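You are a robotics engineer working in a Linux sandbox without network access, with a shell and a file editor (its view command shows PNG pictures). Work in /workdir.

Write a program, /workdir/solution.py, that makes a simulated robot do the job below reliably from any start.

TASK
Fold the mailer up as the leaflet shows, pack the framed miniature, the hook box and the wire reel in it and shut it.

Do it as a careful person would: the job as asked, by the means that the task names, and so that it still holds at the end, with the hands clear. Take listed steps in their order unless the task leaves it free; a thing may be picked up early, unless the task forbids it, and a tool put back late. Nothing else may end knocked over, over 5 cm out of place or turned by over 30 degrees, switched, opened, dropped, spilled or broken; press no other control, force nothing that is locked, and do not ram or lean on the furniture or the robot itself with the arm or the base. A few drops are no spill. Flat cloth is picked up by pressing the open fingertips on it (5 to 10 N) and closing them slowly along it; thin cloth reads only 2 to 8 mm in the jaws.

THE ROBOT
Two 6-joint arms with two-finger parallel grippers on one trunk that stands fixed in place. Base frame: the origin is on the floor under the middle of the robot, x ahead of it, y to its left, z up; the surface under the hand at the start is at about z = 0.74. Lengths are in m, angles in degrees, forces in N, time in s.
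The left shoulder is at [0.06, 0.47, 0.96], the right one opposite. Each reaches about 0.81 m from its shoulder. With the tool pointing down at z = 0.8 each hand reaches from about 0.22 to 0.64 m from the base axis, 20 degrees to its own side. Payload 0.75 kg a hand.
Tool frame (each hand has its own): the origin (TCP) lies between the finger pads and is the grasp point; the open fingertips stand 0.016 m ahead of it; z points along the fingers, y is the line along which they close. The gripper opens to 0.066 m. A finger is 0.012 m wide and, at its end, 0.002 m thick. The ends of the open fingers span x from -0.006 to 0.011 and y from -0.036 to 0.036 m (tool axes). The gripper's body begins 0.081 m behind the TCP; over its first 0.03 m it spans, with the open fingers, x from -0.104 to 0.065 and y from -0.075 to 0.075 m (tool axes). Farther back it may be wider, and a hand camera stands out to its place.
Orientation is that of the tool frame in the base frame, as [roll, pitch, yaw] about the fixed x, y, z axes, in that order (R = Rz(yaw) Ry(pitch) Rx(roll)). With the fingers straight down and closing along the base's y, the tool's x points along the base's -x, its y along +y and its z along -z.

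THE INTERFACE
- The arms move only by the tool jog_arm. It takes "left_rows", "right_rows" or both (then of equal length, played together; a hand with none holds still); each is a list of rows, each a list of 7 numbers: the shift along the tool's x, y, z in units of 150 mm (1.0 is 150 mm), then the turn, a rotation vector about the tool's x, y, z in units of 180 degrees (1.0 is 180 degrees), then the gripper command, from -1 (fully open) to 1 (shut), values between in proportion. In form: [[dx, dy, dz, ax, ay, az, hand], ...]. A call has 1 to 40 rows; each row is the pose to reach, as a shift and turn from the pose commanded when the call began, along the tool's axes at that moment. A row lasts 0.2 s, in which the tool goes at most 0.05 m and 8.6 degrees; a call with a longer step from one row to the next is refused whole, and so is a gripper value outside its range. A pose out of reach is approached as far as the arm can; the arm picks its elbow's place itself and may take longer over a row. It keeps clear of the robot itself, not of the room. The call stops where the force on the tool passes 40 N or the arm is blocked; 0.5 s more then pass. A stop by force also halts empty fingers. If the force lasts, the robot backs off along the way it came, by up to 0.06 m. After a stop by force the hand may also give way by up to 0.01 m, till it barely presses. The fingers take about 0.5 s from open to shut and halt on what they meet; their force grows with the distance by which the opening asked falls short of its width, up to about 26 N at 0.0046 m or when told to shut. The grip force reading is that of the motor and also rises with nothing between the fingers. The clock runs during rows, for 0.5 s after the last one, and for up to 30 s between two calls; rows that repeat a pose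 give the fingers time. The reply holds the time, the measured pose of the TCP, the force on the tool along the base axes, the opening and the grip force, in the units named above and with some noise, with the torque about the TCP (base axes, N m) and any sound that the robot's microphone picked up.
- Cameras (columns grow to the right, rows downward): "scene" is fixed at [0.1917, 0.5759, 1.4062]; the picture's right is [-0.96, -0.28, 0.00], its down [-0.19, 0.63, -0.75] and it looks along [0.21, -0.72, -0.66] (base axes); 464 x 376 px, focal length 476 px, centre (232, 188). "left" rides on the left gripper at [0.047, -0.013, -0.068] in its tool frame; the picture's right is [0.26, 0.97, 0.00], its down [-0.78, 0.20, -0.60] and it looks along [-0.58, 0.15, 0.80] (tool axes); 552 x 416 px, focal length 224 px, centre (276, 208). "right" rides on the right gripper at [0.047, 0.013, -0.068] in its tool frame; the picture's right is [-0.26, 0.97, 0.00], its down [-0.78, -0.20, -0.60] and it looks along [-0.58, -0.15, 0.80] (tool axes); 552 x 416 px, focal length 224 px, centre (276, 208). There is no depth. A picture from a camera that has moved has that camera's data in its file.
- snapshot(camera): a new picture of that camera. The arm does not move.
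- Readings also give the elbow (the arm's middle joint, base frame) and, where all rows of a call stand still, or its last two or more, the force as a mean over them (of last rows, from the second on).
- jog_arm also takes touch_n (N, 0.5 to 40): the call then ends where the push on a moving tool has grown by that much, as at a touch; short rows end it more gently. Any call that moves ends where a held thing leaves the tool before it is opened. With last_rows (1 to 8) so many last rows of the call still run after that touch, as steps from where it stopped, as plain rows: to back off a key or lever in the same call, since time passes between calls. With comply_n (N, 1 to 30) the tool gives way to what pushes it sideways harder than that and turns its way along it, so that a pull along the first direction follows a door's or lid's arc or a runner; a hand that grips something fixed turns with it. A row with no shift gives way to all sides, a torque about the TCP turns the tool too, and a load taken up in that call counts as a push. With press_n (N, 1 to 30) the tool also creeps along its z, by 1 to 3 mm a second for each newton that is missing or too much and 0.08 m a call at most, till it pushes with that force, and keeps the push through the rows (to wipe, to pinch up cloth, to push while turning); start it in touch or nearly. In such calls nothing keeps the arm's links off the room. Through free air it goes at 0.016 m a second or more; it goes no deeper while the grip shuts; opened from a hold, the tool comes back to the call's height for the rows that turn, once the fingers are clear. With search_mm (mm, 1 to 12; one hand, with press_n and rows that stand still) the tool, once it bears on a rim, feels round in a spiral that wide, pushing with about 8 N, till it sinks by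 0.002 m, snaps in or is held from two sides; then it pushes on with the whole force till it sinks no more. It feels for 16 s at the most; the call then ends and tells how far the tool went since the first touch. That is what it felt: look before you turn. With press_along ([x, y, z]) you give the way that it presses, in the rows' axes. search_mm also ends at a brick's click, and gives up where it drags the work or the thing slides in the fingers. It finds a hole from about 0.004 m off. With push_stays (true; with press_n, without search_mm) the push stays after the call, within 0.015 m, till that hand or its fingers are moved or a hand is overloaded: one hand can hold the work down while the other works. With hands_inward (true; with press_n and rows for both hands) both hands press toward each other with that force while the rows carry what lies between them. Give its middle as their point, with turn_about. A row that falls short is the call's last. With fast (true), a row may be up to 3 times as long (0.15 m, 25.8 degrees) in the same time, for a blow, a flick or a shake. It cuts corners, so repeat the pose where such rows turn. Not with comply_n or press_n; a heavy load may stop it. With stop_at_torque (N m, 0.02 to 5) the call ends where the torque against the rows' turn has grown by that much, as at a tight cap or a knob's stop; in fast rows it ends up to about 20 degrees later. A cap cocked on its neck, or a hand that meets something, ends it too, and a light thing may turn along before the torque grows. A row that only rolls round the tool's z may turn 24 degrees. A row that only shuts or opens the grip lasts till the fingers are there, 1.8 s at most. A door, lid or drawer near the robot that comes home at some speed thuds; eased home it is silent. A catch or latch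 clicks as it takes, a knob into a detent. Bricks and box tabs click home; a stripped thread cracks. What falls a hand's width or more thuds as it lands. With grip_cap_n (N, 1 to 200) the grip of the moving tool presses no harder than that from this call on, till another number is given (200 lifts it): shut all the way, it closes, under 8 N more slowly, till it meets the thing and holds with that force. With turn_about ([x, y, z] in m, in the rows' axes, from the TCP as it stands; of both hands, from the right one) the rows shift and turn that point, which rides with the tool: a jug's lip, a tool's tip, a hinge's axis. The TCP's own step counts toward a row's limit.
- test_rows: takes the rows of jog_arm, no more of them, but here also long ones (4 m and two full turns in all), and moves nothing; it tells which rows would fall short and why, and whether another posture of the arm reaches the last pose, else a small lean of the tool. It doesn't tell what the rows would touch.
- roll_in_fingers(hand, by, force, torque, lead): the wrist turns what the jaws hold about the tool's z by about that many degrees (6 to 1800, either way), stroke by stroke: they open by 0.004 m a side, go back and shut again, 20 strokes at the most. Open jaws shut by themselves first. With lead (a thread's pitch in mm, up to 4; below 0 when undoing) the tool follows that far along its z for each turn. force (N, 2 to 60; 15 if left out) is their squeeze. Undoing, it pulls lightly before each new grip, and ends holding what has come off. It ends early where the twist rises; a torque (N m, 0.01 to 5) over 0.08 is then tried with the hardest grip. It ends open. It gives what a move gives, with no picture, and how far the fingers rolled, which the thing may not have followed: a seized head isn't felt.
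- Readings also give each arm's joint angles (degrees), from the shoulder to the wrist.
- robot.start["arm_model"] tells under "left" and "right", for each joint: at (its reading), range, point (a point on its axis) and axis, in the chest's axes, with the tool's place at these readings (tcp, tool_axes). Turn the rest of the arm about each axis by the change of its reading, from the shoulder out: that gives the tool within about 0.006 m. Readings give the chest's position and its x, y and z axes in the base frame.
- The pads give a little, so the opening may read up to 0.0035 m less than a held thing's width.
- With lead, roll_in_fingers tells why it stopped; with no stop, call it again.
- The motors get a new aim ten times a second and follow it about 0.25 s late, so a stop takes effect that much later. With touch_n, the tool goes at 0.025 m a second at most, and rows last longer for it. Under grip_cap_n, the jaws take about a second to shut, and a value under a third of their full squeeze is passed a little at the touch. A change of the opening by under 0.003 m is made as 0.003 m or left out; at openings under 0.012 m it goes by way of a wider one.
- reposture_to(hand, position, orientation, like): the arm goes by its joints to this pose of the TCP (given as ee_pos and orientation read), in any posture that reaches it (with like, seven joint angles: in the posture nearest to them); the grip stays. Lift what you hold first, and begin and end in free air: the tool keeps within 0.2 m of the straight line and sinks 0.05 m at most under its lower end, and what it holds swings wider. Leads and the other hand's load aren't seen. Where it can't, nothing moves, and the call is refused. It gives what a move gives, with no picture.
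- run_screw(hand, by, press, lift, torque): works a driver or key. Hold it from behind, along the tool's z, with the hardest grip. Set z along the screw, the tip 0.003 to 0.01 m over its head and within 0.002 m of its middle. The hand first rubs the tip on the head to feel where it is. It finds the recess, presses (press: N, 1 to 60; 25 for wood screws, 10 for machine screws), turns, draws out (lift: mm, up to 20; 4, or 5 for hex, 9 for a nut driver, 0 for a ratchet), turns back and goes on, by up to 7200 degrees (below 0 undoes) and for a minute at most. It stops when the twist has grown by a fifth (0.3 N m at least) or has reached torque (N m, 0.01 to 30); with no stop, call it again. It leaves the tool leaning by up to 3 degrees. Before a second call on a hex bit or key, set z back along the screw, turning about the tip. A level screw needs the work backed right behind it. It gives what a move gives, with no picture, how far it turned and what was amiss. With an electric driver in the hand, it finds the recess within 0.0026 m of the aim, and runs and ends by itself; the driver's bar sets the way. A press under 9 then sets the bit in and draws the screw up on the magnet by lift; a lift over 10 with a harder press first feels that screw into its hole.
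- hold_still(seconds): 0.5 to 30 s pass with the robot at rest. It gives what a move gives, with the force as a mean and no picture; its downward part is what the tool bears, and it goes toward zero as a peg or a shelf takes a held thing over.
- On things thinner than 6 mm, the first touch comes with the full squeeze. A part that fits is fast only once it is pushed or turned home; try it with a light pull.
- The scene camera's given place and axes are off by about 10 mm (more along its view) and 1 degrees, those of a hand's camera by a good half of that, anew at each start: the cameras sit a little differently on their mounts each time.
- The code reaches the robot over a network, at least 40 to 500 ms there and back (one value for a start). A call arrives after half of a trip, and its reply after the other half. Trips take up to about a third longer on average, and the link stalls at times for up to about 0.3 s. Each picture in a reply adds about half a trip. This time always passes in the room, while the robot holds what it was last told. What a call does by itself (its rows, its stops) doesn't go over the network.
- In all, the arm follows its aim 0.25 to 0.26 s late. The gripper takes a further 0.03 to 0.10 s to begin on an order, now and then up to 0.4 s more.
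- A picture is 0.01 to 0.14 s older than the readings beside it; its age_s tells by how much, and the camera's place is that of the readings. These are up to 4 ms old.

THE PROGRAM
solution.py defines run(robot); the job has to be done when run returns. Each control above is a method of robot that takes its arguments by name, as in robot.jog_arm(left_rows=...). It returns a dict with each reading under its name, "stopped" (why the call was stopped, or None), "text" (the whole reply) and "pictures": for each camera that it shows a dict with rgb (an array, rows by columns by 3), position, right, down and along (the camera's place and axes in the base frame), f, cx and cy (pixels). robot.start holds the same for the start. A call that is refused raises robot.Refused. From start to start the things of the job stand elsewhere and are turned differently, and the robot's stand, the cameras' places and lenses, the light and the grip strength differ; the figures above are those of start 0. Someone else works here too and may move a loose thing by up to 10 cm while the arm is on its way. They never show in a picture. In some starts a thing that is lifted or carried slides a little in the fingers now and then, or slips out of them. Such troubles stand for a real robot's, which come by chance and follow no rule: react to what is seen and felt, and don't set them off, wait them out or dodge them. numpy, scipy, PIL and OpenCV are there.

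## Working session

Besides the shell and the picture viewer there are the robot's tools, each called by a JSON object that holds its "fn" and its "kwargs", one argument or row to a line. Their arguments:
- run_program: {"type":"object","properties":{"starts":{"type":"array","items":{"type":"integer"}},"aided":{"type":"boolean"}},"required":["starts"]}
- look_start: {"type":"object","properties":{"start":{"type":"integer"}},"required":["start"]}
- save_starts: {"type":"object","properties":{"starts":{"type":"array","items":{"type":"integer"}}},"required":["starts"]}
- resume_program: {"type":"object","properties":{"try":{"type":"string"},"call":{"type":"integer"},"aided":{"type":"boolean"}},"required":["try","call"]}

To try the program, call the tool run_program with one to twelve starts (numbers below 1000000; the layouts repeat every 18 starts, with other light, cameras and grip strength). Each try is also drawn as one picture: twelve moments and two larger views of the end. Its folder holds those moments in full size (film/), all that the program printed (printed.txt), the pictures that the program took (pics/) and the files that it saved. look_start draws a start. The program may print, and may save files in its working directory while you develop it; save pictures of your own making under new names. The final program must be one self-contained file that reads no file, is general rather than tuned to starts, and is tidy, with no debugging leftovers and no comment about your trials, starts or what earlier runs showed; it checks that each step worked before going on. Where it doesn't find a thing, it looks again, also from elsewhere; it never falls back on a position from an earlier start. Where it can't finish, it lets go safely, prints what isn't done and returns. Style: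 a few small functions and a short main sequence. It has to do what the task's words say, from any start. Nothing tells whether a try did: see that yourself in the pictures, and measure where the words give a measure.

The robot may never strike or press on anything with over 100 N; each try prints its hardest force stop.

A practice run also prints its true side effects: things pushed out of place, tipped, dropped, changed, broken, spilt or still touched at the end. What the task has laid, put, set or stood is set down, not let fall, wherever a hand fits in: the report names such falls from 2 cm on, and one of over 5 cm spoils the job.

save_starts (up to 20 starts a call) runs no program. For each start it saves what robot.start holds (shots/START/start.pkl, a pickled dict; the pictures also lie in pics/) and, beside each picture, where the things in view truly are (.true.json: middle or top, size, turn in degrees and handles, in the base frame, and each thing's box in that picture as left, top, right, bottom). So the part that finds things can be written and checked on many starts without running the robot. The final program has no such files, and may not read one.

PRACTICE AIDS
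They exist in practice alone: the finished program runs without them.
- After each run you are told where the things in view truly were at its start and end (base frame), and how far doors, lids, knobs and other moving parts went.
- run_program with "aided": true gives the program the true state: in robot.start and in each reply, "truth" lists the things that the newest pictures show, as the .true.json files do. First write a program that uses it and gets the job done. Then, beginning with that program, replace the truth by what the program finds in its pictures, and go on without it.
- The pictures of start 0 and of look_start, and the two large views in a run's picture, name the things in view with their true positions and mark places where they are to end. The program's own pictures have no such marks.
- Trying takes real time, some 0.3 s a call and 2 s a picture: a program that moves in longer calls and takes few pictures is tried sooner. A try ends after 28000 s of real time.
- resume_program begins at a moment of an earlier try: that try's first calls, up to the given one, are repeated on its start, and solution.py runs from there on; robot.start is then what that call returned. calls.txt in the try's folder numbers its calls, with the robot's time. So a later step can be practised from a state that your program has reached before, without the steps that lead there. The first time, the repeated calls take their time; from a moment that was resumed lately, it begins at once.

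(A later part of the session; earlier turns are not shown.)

```bash
cd /workdir; ls; wc -l src/*; cat build.sh; cat src/p1.py
```

```text
an1.py
an2.py
an3.py
an4.py
an5.py
an6.py
an7.py
build.sh
cal.pkl
cal.py
calib0.py
calib1.py
calib2.py
calib3.py
chk.py
clr.py
e1.py
e10.py
e11.py
e12.py
e13.py
e14.py
e15.py
e16.py
e17.py
e18.py
e19.py
e2.py
e20.py
e21.py
e3.py
e4.py
e5.py
e6.py
e7.py
e8.py
e9.py
fake.py
feas.py
kin.py
lib0.py
lib1.py
lib2.py
mk.sh
model.py
mont.py
off.py
ops.py
pics
plot.py
runs
shots
solution.py
src
st.py
start0
t1.py
t2.py
t3.py
t4.py
t5.py
t6.py
t7.py
t8.py
tips.py
v
vis.py
x1.py
  115 src/dev.py
  348 src/p1.py
  372 src/p2.py
  345 src/p3.py
  325 src/p4.py
 1505 total
#!/bin/bash
cat src/p1.py src/p2.py src/p3.py src/p4.py "$@" > solution.py
"""Fold a roll-end mailer, pack three things in it and shut it.

Unless said otherwise, lengths are in mm and angles in degrees, in the mailer's frame: the origin lies on
the table under the middle of its base, x points toward the lid, y to the left and z up.
"""
from collections import namedtuple
from contextlib import contextmanager
from itertools import chain

import cv2
import numpy as np
from scipy.spatial.transform import Rotation

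X, Y, Z = np.eye(3)
TABLE = 740.0
CARD = 3.0
WORK_SPOT = (365, -15, 0)  # x, y and yaw in the base frame at which both arms reach all of the mailer


class Trouble(Exception):
    """A step did not work."""


# ---------------------------------------------------------------- geometry

def vec(*values):
    return np.array(values, float)


def unit(v):
    return np.asarray(v, float) / np.linalg.norm(v)


def rot(axis, angle):
    return cv2.Rodrigues(unit(axis) * np.radians(angle))[0]


def polar(radius, angle):
    return radius * vec(np.cos(np.radians(angle)), np.sin(np.radians(angle)))


def placed(spot):
    """Axes and origin, in the base frame, of a frame that lies on the table at (x, y, yaw)."""
    return rot(Z, spot[2]), vec(spot[0], spot[1], TABLE)


# ---------------------------------------------------------------- the blank

Panel = namedtuple('Panel', 'parent pivot axis outline')
SIDE_NAME = {1: 'left', -1: 'right'}
BASE_X, EAR_Y, WALL_Y, LID_Y = 54.0, 100.0, 99.7, 92.0
LID_HINGE, LID_LENGTH, WALL_HEIGHT = vec(54, 0, 65.1), 104.4, 66.0


def make_panels():
    """Each panel of the flat blank with its parent, its hinge and its outline (anticlockwise)."""
    def both(half):
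        return half + [(x, -y) for x, y in half[::-1]]

    ear = [(56, 100), (56, 144), (60, 148), (100, 148), (113, 124), (114.5, 100)]
    wing = [(118, 92), (122, 105), (130, 117), (145, 132), (165, 146), (196, 146), (214, 92)]
    table = {'base': (None, (0, 0), (0, 1), both([(-54, 103.2), (54, 103.2)])),
             'front': ('base', (-54, 0), (0, 1), both([(-116.5, 100), (-54, 100)])),
             'back': ('base', (54, 0), (0, -1), both([(54, 100), (117.6, 100)])),
             'lid': ('back', (117.6, 0), (0, -1), both([(117.6, 92), (222, 92)])),
             'tuck': ('lid', (222, 0), (0, -1), both([(222, 89), (261, 89), (270, 86.6), (276.6, 80), (279, 71)]))}
    for s, side in SIDE_NAME.items():
        for name, parent, y, points in (
                ('outer wall', 'base', 103.2, [(-54.5, 103.2), (-54.5, 166.3), (54.5, 166.3), (54.5, 103.2)]),
                ('wall top', side + ' outer wall', 166.3, [(-51, 166.3), (-51, 173.2), (51, 173.2), (51, 166.3)]),
                ('inner wall', side + ' wall top', 173.2, [(-51, 173.2), (-48, 234), (48, 234), (51, 173.2)]),
                ('front ear', 'front', 100, [(-x, y) for x, y in ear]),
                ('back ear', 'back', 100, ear),
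                ('wing', 'lid', 92, wing)):
            table[f'{side} {name}'] = (parent, (0, s * y), (s, 0), [(x, s * y) for x, y in points])
    panels = {}
    for name, (parent, pivot, axis, points) in table.items():
        q = np.array(points, 'f4')
        q = q if cv2.contourArea(q, True) > 0 else q[::-1]
        panels[name] = Panel(parent, vec(*pivot, 0), vec(*axis, 0), np.c_[q, np.zeros(len(q))])
    return panels


PANELS = make_panels()


def panel_frames(angles):
    """For each panel, the turn and shift that take it from the flat blank to its place."""
    frames = {None: (np.eye(3), Z * CARD / 2)}
    for name, panel in PANELS.items():
        turn, (R, t) = rot(panel.axis, angles.get(name, 0.0)), frames[panel.parent]
        frames[name] = R @ turn, t + R @ (panel.pivot - turn @ panel.pivot)
    del frames[None]
    return frames


# ---------------------------------------------------------------- the arms

UPPER, FORE, HAND, KINK = 305.9, 300.0, 199.7, np.radians(11.31)
TIP = vec(3, 0, 16)
OPEN = 66.0
DOWN = np.diag([-1.0, 1, -1])
GIVE = np.radians([0.6, 0.2, 0.27, 0.9, 0.55, 1.0]) / 1000
# How much is unknown: joint offsets, bend for each N m, shoulder shift, camera shift and turn, edge blur.
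ARM_SPREAD = np.r_[0.7, 1, 1, 3, 3, 3, [0.6] * 6, 0.5, 0.5, 1.5, [6] * 3, [0.6] * 3, 0.5]
Way = namedtuple('Way', 'p R gap force', defaults=(None, None, (0, 0, 0)))


def about_y(a):
    return np.array([[np.cos(a), 0, np.sin(a)], [0, 1, 0], [-np.sin(a), 0, np.cos(a)]])


def about_z(a):
    return np.array([[np.cos(a), -np.sin(a), 0], [np.sin(a), np.cos(a), 0], [0, 0, 1]])


def links(q):
    """Points (from the shoulder) and axes of the six joints, and the tool's axes, at joint angles in radians."""
    waist = about_z(q[0])
    fore = waist @ about_y(q[1] + q[2])
    rolled = fore @ about_z(q[3])
    tool = rolled @ about_y(q[4]) @ about_z(q[5])
    elbow = UPPER * (waist @ about_y(q[1] + KINK))[:, 2]
    wrist = elbow + FORE * fore[:, 2]
    points = np.array([0 * Z, 0 * Z, elbow, wrist, wrist, wrist])
    return points, np.array([Z, waist[:, 1], waist[:, 1], fore[:, 2], rolled[:, 1], tool[:, 2]]), tool


def forward(side, q):
    points, _, tool = links(q)
    return vec(60, 470 * side, 960) + points[3] + HAND * tool[:, 2], tool


def inverse(side, p, R):
    w = p - HAND * R[:, 2] - vec(60, 470 * side, 960)
    d = min(np.linalg.norm(w), UPPER + FORE - 0.001)
    waist, slope = np.arctan2(w[1], w[0]), np.arctan2(np.hypot(w[0], w[1]), w[2])
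    upper = slope - np.arccos((UPPER ** 2 + d * d - FORE ** 2) / (2 * UPPER * d)) - KINK
    fore = slope + np.arccos((FORE ** 2 + d * d - UPPER ** 2) / (2 * FORE * d))
    M = (about_z(waist) @ about_y(fore)).T @ R
    return vec(waist, upper, fore - upper, np.arctan2(M[1, 2], M[0, 2]), np.arccos(np.clip(M[2, 2], -1, 1)),
               np.arctan2(M[2, 1], -M[2, 0]))


def loads(q):
    """Torque of the arm's weight on each joint, in N m."""
    points, axes, tool = links(q)
    elbow, wrist = points[2:4]
    mass = vec(0.79, 0.73, 0.115, 0.6)
    middles = np.array([0.68 * elbow, elbow + 190 * axes[3], wrist + 47 * axes[5], wrist + tool @ vec(-20, 0, 105)])
    moments = np.array([mass[k:] @ (middles[k:] - point) for k, point in zip((0, 0, 1, 2, 2, 3), points)])
    return 0.00981 * (moments[:, 0] * axes[:, 1] - moments[:, 1] * axes[:, 0])


def joint_room(q):
    """How far the joints are from their limits and from a straight wrist."""
    q = np.degrees(q)
    return min(70 - q[1], q[2] - 10, 126 - q[4], q[4] - 3, 175 - abs(q[3]), 175 - abs(q[5]))


def camera_pose(picture):
    axes = np.c_[picture['right'], picture['down'], picture['along']]
    return 1000 * vec(*picture['position']), Rotation.from_matrix(axes).as_matrix()


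class Arm:
    """Moves the point between the fingertips, allowing for the joints' offsets, sag, friction and give."""

    def __init__(self, job, side):
        self.job, self.side, self.name = job, side, SIDE_NAME[side]
        self.read(job.robot.start)
        (p, R), (eye, axes) = self.seen, camera_pose(job.robot.start['pictures'][self.name])
        self.mount = R.T @ (eye - p), R.T @ axes
        self.calibrate(0 * ARM_SPREAD)
        self.rebase()
        self.goal, self.gap, self.push = self.q, OPEN, np.zeros(3)

    def calibrate(self, values):
        offset, bend, self.shift, lens_shift, lens_turn, self.blur = np.split(values, [6, 12, 15, 18, 21])
        self.offset, self.bend = np.radians([offset, bend])
        self.lens = self.mount[0] + lens_shift, cv2.Rodrigues(np.radians(lens_turn))[0] @ self.mount[1]

    def read(self, reply):
        self.seen = (1000 * vec(*reply[self.name + '_ee_pos']),
                     Rotation.from_euler('xyz', reply[self.name + '_orientation'], degrees=True).as_matrix())
        self.q = inverse(self.side, *self.seen)
        self.width = 1000 * reply[self.name + '_width']
        self.force = vec(*reply[self.name + '_ft_force'])

    def rebase(self):
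        """Take it that the arm is told to stay where it is."""
        self.aim, self.way = self.q, np.zeros(6)
        self.told = self.order(self.q)

    def order(self, q):
        """The pose to ask for so that the joints come to rest at q."""
        torque = loads(q)
        sag = vec(0, 0.2, -0.25, 0, -0.05, 0) + torque * [0, 0.129, 0.245, 0.7, 0.45, 0]
        friction = vec(0.28, 0.11, 0.3, 0.15, 0.17, 0.27) + abs(torque) * [0, 0.09, 0.065, 0, 0, 0]
        return forward(self.side, q + np.radians(self.way * friction - sag))

    def pose(self, q=None):
        """Where the fingertips are at these joint readings."""
        q = self.q if q is None else q
        p, R = forward(self.side, q + self.offset + self.bend * loads(q))
        return self.in_frame(p + R @ TIP - self.shift, R)

    def joints(self, p, R, force=(0, 0, 0)):
        """Joint readings at which the fingertips are at p and push with that force."""
        axes, origin = placed(self.job.spot)
        q = inverse(self.side, axes @ (p - R @ TIP) + origin + self.shift, axes @ R)
        points, joint_axes, tool = links(q)
        levers = np.cross(joint_axes, points[3] + tool @ (TIP + HAND * Z) - points)
        return q - self.offset - self.bend * loads(q) + GIVE * (levers @ axes @ force)

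    def hand(self, tilt=0, lean=0, spin=0):
        """Fingers down and closing along y, then spun, with the wrist tilted to its own side and leant to the front."""
        return rot(Y, -lean) @ rot(X, -self.side * tilt) @ DOWN @ rot(Z, spin)

    def lean_to_reach(self, p, tilt, least=0, spin=0):
        """The least lean with which the arm reaches p with ease."""
        leans = range(least, 31, 2)
        return next((k for k in leans if self.joints(p, self.hand(tilt, k, spin))[1] < np.radians(63)), leans[-1])

    def go(self, *ways, step=25):
        """Straight lines through the waypoints; a waypoint keeps the last turn and gap unless it gives new ones."""
        last, rows = Way(*self.pose(self.goal), self.gap, self.push), []
        for way in (Way(*way) for way in ways):
            way = Way(vec(*way.p), last.R if way.R is None else way.R, last.gap if way.gap is None else way.gap,
                      vec(*way.force))
            turn = cv2.Rodrigues(last.R.T @ way.R)[0].ravel()
            n = int(max((np.linalg.norm(way.p - last.p) + 40 * np.linalg.norm(turn)) / step,
                        np.linalg.norm(way.force - last.force) / 3, np.degrees(np.linalg.norm(turn)) / 6) - 0.001) + 1
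            for t in np.arange(1, n + 1) / n:
                rows.append((self.joints(last.p + t * (way.p - last.p), last.R @ cv2.Rodrigues(t * turn)[0],
                                         last.force + t * (way.force - last.force)), way.gap))
            last = way
        self.goal, self.gap, self.push = self.joints(last.p, last.R), last.gap, last.force
        self.play(rows)

    def travel(self, p, R, gap=None):
        """Through free air, by the joints."""
        start, self.goal = self.aim, self.joints(vec(*p), R)
        self.gap, self.push = self.gap if gap is None else gap, np.zeros(3)
        path = [forward(self.side, start + (self.goal - start) * t) for t in np.linspace(0, 1, 11)]
        worst = max(max(np.linalg.norm(b[0] - a[0]) / 28, np.linalg.norm(b[1] - a[1]) / 0.15) for a, b in zip(path, path[1:]))
        n = int(10 * worst) + 1
        self.play([(start + (self.goal - start) * t, self.gap) for t in np.arange(1, n + 1) / n])

    def jaws(self, gap):
        self.gap = gap
        self.play([(self.aim, gap)])

    def play(self, rows):
        """Send rows of joint angles and gaps; carry on where the robot only stops because card gave way in the jaws."""
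        while rows:
            before, (p0, R0), coded = (self.aim, self.told), self.told, []
            for q, gap in rows[:40]:
                self.way = np.clip(self.way + (q - self.aim) / np.radians(0.04), -1, 1)
                self.aim, self.told = q, self.order(q)
                turn = cv2.Rodrigues(R0.T @ self.told[1])[0].ravel()
                coded.append(np.r_[R0.T @ (self.told[0] - p0) / 150, turn / np.pi, 1 - 2 * gap / OPEN].round(7).tolist())
            try:
                reply = self.job.call('jog_arm', **{self.name + '_rows': coded})
            except self.job.robot.Refused as refusal:
                self.aim, self.told = before
                self.goal = self.aim
                raise Trouble(f'the {self.name} arm refused a move: {refusal}')
            stop = reply['stopped']
            if stop:
                self.job.recover(self)
                if 'left the tool' not in stop:
                    self.goal, self.push = self.q, np.zeros(3)
                    raise Trouble(f'the {self.name} arm was stopped: {stop}')
                rows = rows[int(stop.split('row ')[1].split()[0]) - 1:]
            elif 'out of reach' in reply['text']:
                self.settle()
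                raise Trouble(f'the {self.name} arm does not reach')
            else:
                rows = rows[40:]

    def settle(self):
        """In free air: make sure of the pose that the robot holds as commanded."""
        self.rebase()
        self.goal, self.push = self.q, np.zeros(3)
        try:
            self.job.call('reposture_to', hand=self.name, position=(self.told[0] / 1000).tolist(),
                          orientation=Rotation.from_matrix(self.told[1]).as_euler('xyz', degrees=True).tolist())
        except self.job.robot.Refused:
            pass

    def in_frame(self, p, R=np.eye(3)):
        """A pose of the base frame in the mailer's frame."""
        axes, origin = placed(self.job.spot)
        return axes.T @ (p - origin), axes.T @ R

    def lag(self):
        return self.pose()[0] - self.pose(self.goal)[0]

    def draw_back(self, distance=80, gap=None):
        """Let go and back off along the fingers."""
        p, R = self.pose(self.goal)
        self.go((p, R))
        if gap is not None:
            self.jaws(gap)
        self.go((p - distance * R[:, 2], R), step=15)

    def park(self):
        """Up, and out to this arm's own side, where its camera has the mailer in view."""
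        p, R = self.pose(self.goal)
        self.go((p, R), (vec(p[0], p[1], max(p[2], 130)), R))
        home = vec(-30, 200 * self.side, 170)
        self.travel(home, self.hand(24, self.lean_to_reach(home, 24, 6)), OPEN)
        if np.linalg.norm(self.lag()) > 3:
            self.settle()


class Job:
    """The robot, and what is known of the mailer."""

    def __init__(self, robot):
        self.robot, self.heard, self.table, self.things = robot, '', None, {}
        self.spot, self.angles, self.expected = vec(*WORK_SPOT), dict.fromkeys(PANELS, 0.0), {}
        self.arms = self.left, self.right = Arm(self, 1), Arm(self, -1)
        for arm in self.arms:
            arm.settle()

    def call(self, control, **arguments):
        reply = getattr(self.robot, control)(**arguments)
        for arm in self.arms:
            arm.read(reply)
        self.heard += ' '.join(line for line in reply['text'].splitlines() if 'heard' in line)
        return reply

    def wait(self, seconds):
        self.call('hold_still', seconds=seconds)

    def other(self, arm):
        return self.left if arm is self.right else self.right

    def recover(self, stopped):
        """A stop takes the push off both arms: give it back to the one that holds the work."""
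        for arm in self.arms:
            arm.rebase()
        holder = self.other(stopped)
        if holder.push.any():
            force, holder.push = holder.push, np.zeros(3)
            holder.go((*holder.pose(holder.goal), None, force))
```

```bash
cd /workdir; cat src/p2.py
```

```text
# ---------------------------------------------------------------- seeing

def rim(outline):
    """Points about 5 mm apart on an anticlockwise outline, and the outward normal at each."""
    points, normals = [], []
    for a, b in zip(outline, np.roll(outline, -1, 0)):
        n = max(1, round(np.linalg.norm(b - a) / 5))
        points += [a + (b - a) * (i + 0.5) / n for i in range(n)]
        normals += [np.cross(unit(b - a), Z)] * n
    return np.array(points), np.array(normals)


RIMS = {name: rim(panel.outline) for name, panel in PANELS.items()}


def slab(spot, points, normals, thickness, R, t):
    """A flat piece in the base frame: its rim points, their normals, and the way from them to one face."""
    axes, origin = placed(spot)
    R = axes @ R
    return np.array([points @ R.T + axes @ t + origin, normals @ R.T, 0 * points + thickness / 2 * R[:, 2]])


def mailer_slabs(spot, angles):
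    return [slab(spot, *RIMS[name], CARD, *frame) for name, frame in panel_frames(angles).items()]


class View:
    """A picture from a hand camera."""

    def __init__(self, arm, picture):
        self.arm, self.f, self.middle = arm, picture['f'], vec(picture['cx'], picture['cy']) - 0.5
        eye, axes = camera_pose(picture)
        R = axes @ arm.mount[1].T
        self.q = inverse(arm.side, eye - R @ arm.mount[0], R)
        self.loads, self.rgb = loads(self.q), picture['rgb'].astype('f4')
        self.place()

    def place(self):
        """Work out where the camera was, by the arm's present calibration."""
        arm = self.arm
        p, R = forward(arm.side, self.q + arm.offset + arm.bend * self.loads)
        self.eye, self.axes = p - arm.shift + R @ arm.lens[0], R @ arm.lens[1]

    def depth(self, points):
        return (points - self.eye) @ self.axes[:, 2]

    def project(self, points):
        local = (points - self.eye) @ self.axes
        return local[:, :2] / np.maximum(local[:, 2:], 1) * self.f + self.middle

    def on_plane(self, pixels, height):
        rays = np.c_[(pixels - self.middle) / self.f, np.ones(len(pixels))] @ self.axes.T
        return self.eye + rays * (TABLE + height - self.eye[2]) / np.minimum(rays[:, 2:], -0.05)

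    def silhouette(self, slabs, shrink=1):
        mask = np.zeros(np.array(self.rgb.shape[:2]) // shrink, 'u1')
        for points, _, half in slabs:
            corners = np.vstack([points + half, points - half])
            pixels = self.project(corners[self.depth(corners) > 15])
            if len(pixels) > 2:
                cv2.fillConvexPoly(mask, cv2.convexHull(np.int32(((pixels + 0.5) / shrink - 0.5) * 16)), 1, shift=4)
        return mask

    def tints(self):
        """Each colour's share in each pixel, and where the picture is too dark to tell."""
        soft = cv2.GaussianBlur(self.rgb, (0, 0), 1)
        total = soft.sum(2) + 10
        return *np.moveaxis(soft, 2, 0) / total, total < 0.36 * np.percentile(total, 70)

    def card_votes(self):
        """At half size: above zero where card is seen, below where something lies behind it, zero on the robot."""
        red, green, blue, dark = self.tints()
        warmth = 2 * red - green - blue
        limit = 0.55 * np.median(np.r_[warmth[(warmth > 0.08) & ~dark], 0.2])
        votes = np.select([dark, warmth > limit, green - red > 0.015], [0, 1, -1], -0.5).astype('f4')
        return cv2.resize(votes, None, fx=0.5, fy=0.5, interpolation=cv2.INTER_AREA)

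    def find_edges(self, slabs, reach, step_test):
        """Pair the slabs' visible outline with edges in the picture: rim index, face, pixel and normal of each pair."""
        points, normals, half = np.concatenate(slabs, 1)
        pixels = self.project(points)
        along = self.project(points + np.cross(normals, half) / np.linalg.norm(half, axis=1)[:, None]) - pixels
        across = along[:, ::-1] * [1, -1] / (np.linalg.norm(along, axis=1)[:, None] + 1e-9)
        out, face = (np.sign(np.sum((self.project(points + d) - pixels) * across, 1))[:, None] for d in (normals, half))
        across, face = across * out, face * out
        pixels, mask = self.project(points + face * half), self.silhouette(slabs)
        inside = (self.depth(points) > 30) & np.all((pixels > 6) & (pixels < np.array(mask.shape[::-1]) - 7), 1)
        index = np.flatnonzero(inside)
        for offset in (2, 5):
            index = index[mask[tuple(np.int32(pixels[index] + offset * across[index] + 0.5).T[::-1])] == 0]
        if not len(index):
            return index, face[index], pixels[index], across[index]
        pixels, across, steps = pixels[index], across[index], np.arange(-reach - 3, reach + 3.1, 0.5)
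        lines = [(pixels + k * across[:, ::-1] * [1, -1])[:, None] + steps[:, None] * across[:, None] for k in (-1, 0, 1)]
        profile = sum(cv2.remap(self.rgb, line.astype('f4'), None, cv2.INTER_LINEAR, borderMode=cv2.BORDER_REPLICATE)
                      for line in lines) / 3
        signal, fits = step_test(profile)
        drop = sum(signal[:, 6 - k:-6 - k] - signal[:, 6 + k:k - 6] for k in (1, 2, 3)) / 3
        before, at, after = drop[:, :-2], drop[:, 1:-1], drop[:, 2:]
        merit = np.where(fits[:, 1:-1] & (at >= before) & (at > after) & (at > 5), at / (1 + (steps[7:-7] / reach) ** 2), 0)
        best = np.arange(len(index)), merit.argmax(1)
        shift = steps[7:-7][best[1]] + (before - after)[best] / 4 / np.minimum((before + after - 2 * at)[best], -1e-6)
        good = merit[best] > 0
        return index[good], face[index[good]], (pixels + shift[:, None] * across)[good], across[good]


def card_step(profile):
    """Card is warmer in colour than the table and the leaflet, and these are not as dark as the fingers."""
    signal, total = profile @ vec(1, -0.6, -0.4), profile.sum(2) + 10
    warmth = signal / total
    inner, outer = np.s_[:, :-12], np.s_[:, 12:]
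    return signal, (warmth[inner] - warmth[outer] > 0.045) & (warmth[inner] > 0.03) & (total[outer] > 0.3 * total[inner])


def fit(views, shape, start, spread, reaches, step_test=card_step, extra=lambda: []):
    """Adjust the values that shape() turns into slabs till their outline lies on the pictures' edges.

    Gives the values and the number of rim points that then lie on an edge.
    """
    def misfit(values):
        points, _, half = np.concatenate(shape(values), 1)
        return np.concatenate([np.sum((view.project(points[i] + face * half[i]) - pixels) * across, 1) + view.arm.blur
                               for view, (i, face, pixels, across) in zip(views, pairs)] + [extra()])

    values = start
    for reach in reaches:
        slabs = shape(values)
        pairs = [view.find_edges(slabs, reach, step_test) for view in views]
        miss = left = misfit(values)
        slope = np.array([(misfit(values + nudge / 100) - miss) * 100 for nudge in np.diag(spread)])
        for scale in reach * vec(1, 0.5, 0.3, 0.2, 0.2, 0.2):
            weighed = slope / (1 + (left / scale) ** 2)
            change = -np.linalg.solve(weighed @ slope.T + np.eye(len(start)), weighed @ miss + (values - start) / spread)
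            left = miss + change @ slope
        values = values + change * spread
    return values, np.sum(abs(misfit(values)) < 1)


def climb(score, values, steps, scales):
    """Pattern search for the highest score; gives the score and the values."""
    best = score(values)
    for scale in scales:
        moved = True
        while moved:
            moved = False
            for move in scale * np.vstack([np.diag(steps), -np.diag(steps)]):
                trial = score(values + move)
                if trial > best:
                    best, values, moved = trial, values + move, True
    return best, values


def snap(arm):
    arm.job.wait(0.5)
    return View(arm, arm.job.robot.snapshot(camera=arm.name)['pictures'][arm.name])


def search_mailer(view, spot, angles):
    """Roughly where the mailer is, even if far from that spot."""
    votes = view.card_votes()

    def score(spot):
        return np.sum(votes * view.silhouette(mailer_slabs(spot, angles), 2))

    return max((climb(score, spot + turn * Z, vec(4, 4, 1.5), (8, 4, 2, 1)) for turn in (0, -30, 30)), key=lambda r: r[0])


def fit_mailer(view, spot, angles, expected):
    """The spot, the bends and the support that a picture gives, if the expected bends may or may not have come about."""
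    votes, changed = view.card_votes(), list(expected)

    def search(start):
        def score(values):
            slabs = mailer_slabs(values[:3], angles | dict(zip(changed, values[3:])))
            return np.sum(votes * view.silhouette(slabs, 2)) - np.sum(abs(values - start) / steps) * 4

        steps = np.r_[1, 1, 0.5, [4] * len(changed)]
        return climb(score, start, steps, (8, 4, 2, 1))

    starts = [np.r_[spot, [guess[name] for name in changed]] for guess in (expected, angles)[:1 + bool(expected)]]
    values = max(map(search, starts), key=lambda r: r[0])[1]
    bent = changed + [name for name in PANELS if angles[name] and name not in changed]
    start = np.r_[values, [angles[name] for name in bent[len(changed):]]]
    spread = np.r_[2, 2, 1, [3] * len(changed), [1] * (len(bent) - len(changed))]
    values, support = fit([view], lambda values: mailer_slabs(values[:3], angles | dict(zip(bent, values[3:]))), start, spread,
                          (8, 5, 3, 3))
    return values[:3], angles | dict(zip(bent, values[3:])), support


def look(arm):
    """Bring the mailer's spot and bends up to date, from this hand's parking place or from higher up."""
    job = arm.job
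    for raised in (0, 1, 2):
        if raised:
            arm.travel(vec(-40, 150 * arm.side, 160 + 40 * raised), arm.hand(20, 10, 35 * raised * arm.side), OPEN)
        view = snap(arm)
        spot = search_mailer(view, job.spot, job.angles | job.expected)[1] if raised else job.spot
        spot, angles, support = fit_mailer(view, spot, job.angles, job.expected)
        if support >= 40:
            job.spot, job.angles, job.expected = spot, angles, {}
            return
    raise Trouble('the mailer is not in sight')


# ---------------------------------------------------------------- calibration

FINGERTIP_CORNERS = np.array([[8, -33, 16], [-2.2, -33, 16], [8, 33, 16], [-2.2, 33, 16]])


def fingertip_pixels(arm, view):
    local = (FINGERTIP_CORNERS - arm.lens[0]) @ arm.lens[1]
    return local[:, :2] / local[:, 2:] * view.f + view.middle


def calibration_poses(arm, count=14):
    """Varied poses, like those of the work, from which the camera sees the flat blank."""
    random, poses, (axes, origin) = np.random.default_rng(1), [], placed(arm.job.spot)
    for _ in range(4000):
        spin = np.linspace(-50, 130, count)[len(poses)] + random.uniform(-25, 25)
        R = arm.hand(random.uniform(0, 50), random.uniform(-15, 35), spin * arm.side)
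        sight = R @ vec(-0.3, 0.05 * arm.side, 0.95)
        target = vec(30, 30 * arm.side, 0) + random.normal(0, 25, 3) * [1, 1, 0]
        p = target - sight * random.uniform(160, 300) + R @ (TIP - arm.lens[0])
        q, forwards = arm.joints(p, R), [(axes @ (p - d * R[:, 2]) + origin)[0] for d in (0, 135)]
        if sight[2] < -0.55 and p[2] > 60 and p[0] < 130 and min(forwards) > 260 and joint_room(q) > 8 and abs(q[3]) < 2.1:
            poses.append((p, R))
            if len(poses) == count:
                break
    return poses


def overview(arm):
    """Pictures of this arm's side of the table; the hand ends well clear of the mailer."""
    for x, y, lean, spin in ((500, 270, 5, 0), (480, 320, 0, -70), (330, 330, 0, 0), (400, 400, 0, 20)):
        arm.travel(*arm.in_frame(vec(x, y * arm.side, TABLE + 210), arm.hand(10, lean, spin * arm.side)), OPEN)
        yield snap(arm)


def find_fingertips(views):
    """The pixels of FINGERTIP_CORNERS: the dark fingers are all that the pictures have in common."""
    grey = cv2.GaussianBlur(np.percentile([view.rgb.mean(2) for view in views], 60, 0).astype('f4'), (0, 0), 0.7)
    level = np.mean(np.percentile(grey[100:300], (10, 60)))
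    near = np.ones((9, 9))
    level = np.where(cv2.morphologyEx(np.uint8(grey < level), cv2.MORPH_GRADIENT, near),
                     (cv2.dilate(grey, near) + cv2.erode(grey, near)) / 2, level)
    dark = np.uint8(cv2.resize(grey - level, None, fx=4, fy=4) < 0)
    labels = cv2.connectedComponents(cv2.morphologyEx(dark, cv2.MORPH_OPEN, near))[1]
    corners = []
    for side, columns in ((1, np.s_[:480]), (-1, np.s_[-480:])):
        finger_mask = np.uint8(labels == np.bincount(labels[800:1520, columns].ravel())[1:].argmax() + 1)
        contour = max(cv2.findContours(finger_mask, cv2.RETR_EXTERNAL, cv2.CHAIN_APPROX_NONE)[0], key=len)
        contour = (contour[::4 * side, 0] + 0.5) / 4 - 0.5
        contour = np.roll(contour, 90 - np.argmax(contour @ [0.6 * side, -0.8]), 0)
        knee = 40 + np.argmax(abs((contour[40:90] - contour[90]) @ ((contour[40] - contour[90])[::-1] * [1, -1])))
        lines = []
        for stretch in contour[95:135], contour[knee + 3:87], contour[knee - 40:knee - 3]:
            du, dv, u, v = cv2.fitLine(stretch.astype('f4'), cv2.DIST_HUBER, 0, 0.01, 0.01).ravel()
            lines.append(np.cross([u, v, 1], [u + du, v + dv, 1]))
        corners += [np.cross(line, lines[1]) for line in lines[::2]]
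    return np.array([corner[:2] / corner[2] for corner in corners])


def calibrate(views, tips, start, reaches):
    """Fit the blank's spot and the errors of the arms in tips, which gives each one's fingertip pixels."""
    def shape(values):
        for arm, own in zip(tips, values[3:].reshape(len(tips), -1)):
            arm.calibrate(own)
        for view in views:
            view.place()
        return [slab(values[:3], *RIMS[name], CARD, np.eye(3), Z * CARD / 2) for name in PANELS]

    def extra():
        return np.repeat([fingertip_pixels(arm, views[0]) - pixels for arm, pixels in tips.items()], 20)

    return fit(views, shape, start, np.r_[50, 50, 10, np.tile(ARM_SPREAD, len(tips))], reaches, extra=extra)


# ---------------------------------------------------------------- finding things

def oblong(length, width):
    return np.array([[1, 1, 0], [-1, 1, 0], [-1, -1, 0], [1, -1, 0]]) * vec(length, width, 0) / 2


# A thing is gripped across its y; place, lean and spin are those of the hand when it sets the thing down in the box.
Thing = namedtuple('Thing', 'outline width height place lean spin')
THINGS = {'framed miniature': Thing(oblong(84, 58), 58, 16, (0, 34), 24, 0),
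          'hook box': Thing(oblong(38, 55), 55, 17, (-21, -35), 3, 180),
          'wire reel': Thing(np.array([[*polar(22, a), 0] for a in range(0, 360, 10)]), 44, 17, (22, -40), 30, 0)}


def thing_slabs(name, spot):
    thing = THINGS[name]
    return [slab(spot, *rim(thing.outline), thing.height, np.eye(3), Z * thing.height / 2)]


def is_table(red, green, blue):
    return (green - red > 0.012) & (green - blue > -0.02)


def has_colour(name, red, green, blue):
    return {'framed miniature': (green - blue > 0.14) & (green - blue > 1.7 * (red - green)) & (red > green),
            'hook box': (blue - red > 0.1) & (blue - green > 0.04),
            'wire reel': (red - green > 0.15) & (green - blue < 0.4 * (red - green))}[name]


def thing_step(profile):
    """A thing differs in colour from the table round it, which shadows do not."""
    table = unit(np.median(profile[:, -3:], (0, 1)))
    signal = np.linalg.norm(profile - (profile @ table)[..., None] * table, axis=2)
    share = signal / (profile.sum(2) + 10)
    return np.minimum(signal, 50), (share[:, :-12] > share[:, 12:] + 0.02) & (share[:, 12:] < 0.045)


def in_box(job, spot):
    return np.all(abs(job.left.in_frame(placed(spot)[1])[0]) < (BASE_X, EAR_Y, 1))


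def spot_thing(view, name):
    """Where the thing lies, if this picture shows it well enough."""
    thing, (*tints, dark) = THINGS[name], view.tints()
    coloured = np.uint8(has_colour(name, *tints) & ~dark)
    votes = np.select([coloured > 0, dark, is_table(*tints)], [1, 0, -1], 0.5).astype('f4')
    patches = cv2.findContours(cv2.morphologyEx(coloured, cv2.MORPH_CLOSE, np.ones((5, 5))), cv2.RETR_EXTERNAL,
                               cv2.CHAIN_APPROX_NONE)[0]
    area, found = cv2.contourArea(thing.outline[:, :2].astype('f4')), []
    for patch in sorted(patches, key=len)[-8:]:
        points = view.on_plane(patch[:, 0], thing.height)
        middle, size, yaw = cv2.minAreaRect(points[:, :2].astype('f4'))
        if not 0.3 < size[0] * size[1] / area < 2.5 or np.linalg.norm(points[0] - view.eye) > 450:
            continue
        if in_box(view.arm.job, (*middle, 0)):
            found += [(0.6, vec(*middle, 0))] if cv2.contourArea(patch) > 60 and name != 'framed miniature' else []
            continue
        spot = max((climb(lambda spot: np.sum(votes * view.silhouette(thing_slabs(name, spot))), vec(*middle, yaw + turn),
                          vec(1, 1, 2), (4, 2, 1)) for turn in (0, 90)), key=lambda r: r[0])[1]
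        spot, support = fit([view], lambda spot: thing_slabs(name, spot), spot, vec(4, 4, 6), (4, 3, 2), thing_step)
        found.append((support / len(rim(thing.outline)[0]), spot))
    support, spot = max(found, key=lambda r: r[0], default=(0, None))
    return spot if support >= 0.55 else None


CELL, MAP_CORNER = 4, vec(100, -700)


def map_table(views, spot):
    """A grid over the base frame's x and y that marks the bare table, the air before it and the flat blank at that spot."""
    cells = np.stack(np.mgrid[:200, :350], 2) * CELL + MAP_CORNER
    points = np.c_[cells.reshape(-1, 2), np.full(200 * 350, TABLE)]
    votes = np.zeros((200, 350), 'f4')
    for view in views:
        *tints, dark = view.tints()
        near = (view.depth(points) > 30) & (np.linalg.norm(points - view.eye, axis=1) < 3 * (view.eye[2] - TABLE))
        pixels = np.where(near[:, None], view.project(points), -9).reshape(200, 350, 2).astype('f4')
        votes += cv2.remap(np.select([dark, is_table(*tints)], [0, 1], -0.6).astype('f4'), pixels, None, cv2.INTER_NEAREST)
    free = np.uint8(votes > 0)
    for points, normals, _ in mailer_slabs(spot, {}):
        cv2.fillPoly(free, [np.int32(((points + 12 * normals)[:, :2] - MAP_CORNER) / CELL + 0.5)[:, ::-1]], 1)
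    free[:34] = 1
    return cv2.medianBlur(free, 3)


def room_map(free):
    """For each cell, how far the nearest obstacle is; below zero inside one."""
    return CELL * (cv2.distanceTransform(free, cv2.DIST_L2, 5) - cv2.distanceTransform(1 - free, cv2.DIST_L2, 5))


def room_at(room, points):
    """The room round points of the base frame; there is more higher up, for the leaflet leans back."""
    cells = np.clip(np.int32((points[:, :2] - MAP_CORNER) / CELL + 0.5), 0, np.array(room.shape) - 1)
    return room[tuple(cells.T)] + 0.45 * (points[:, 2] - TABLE)
```

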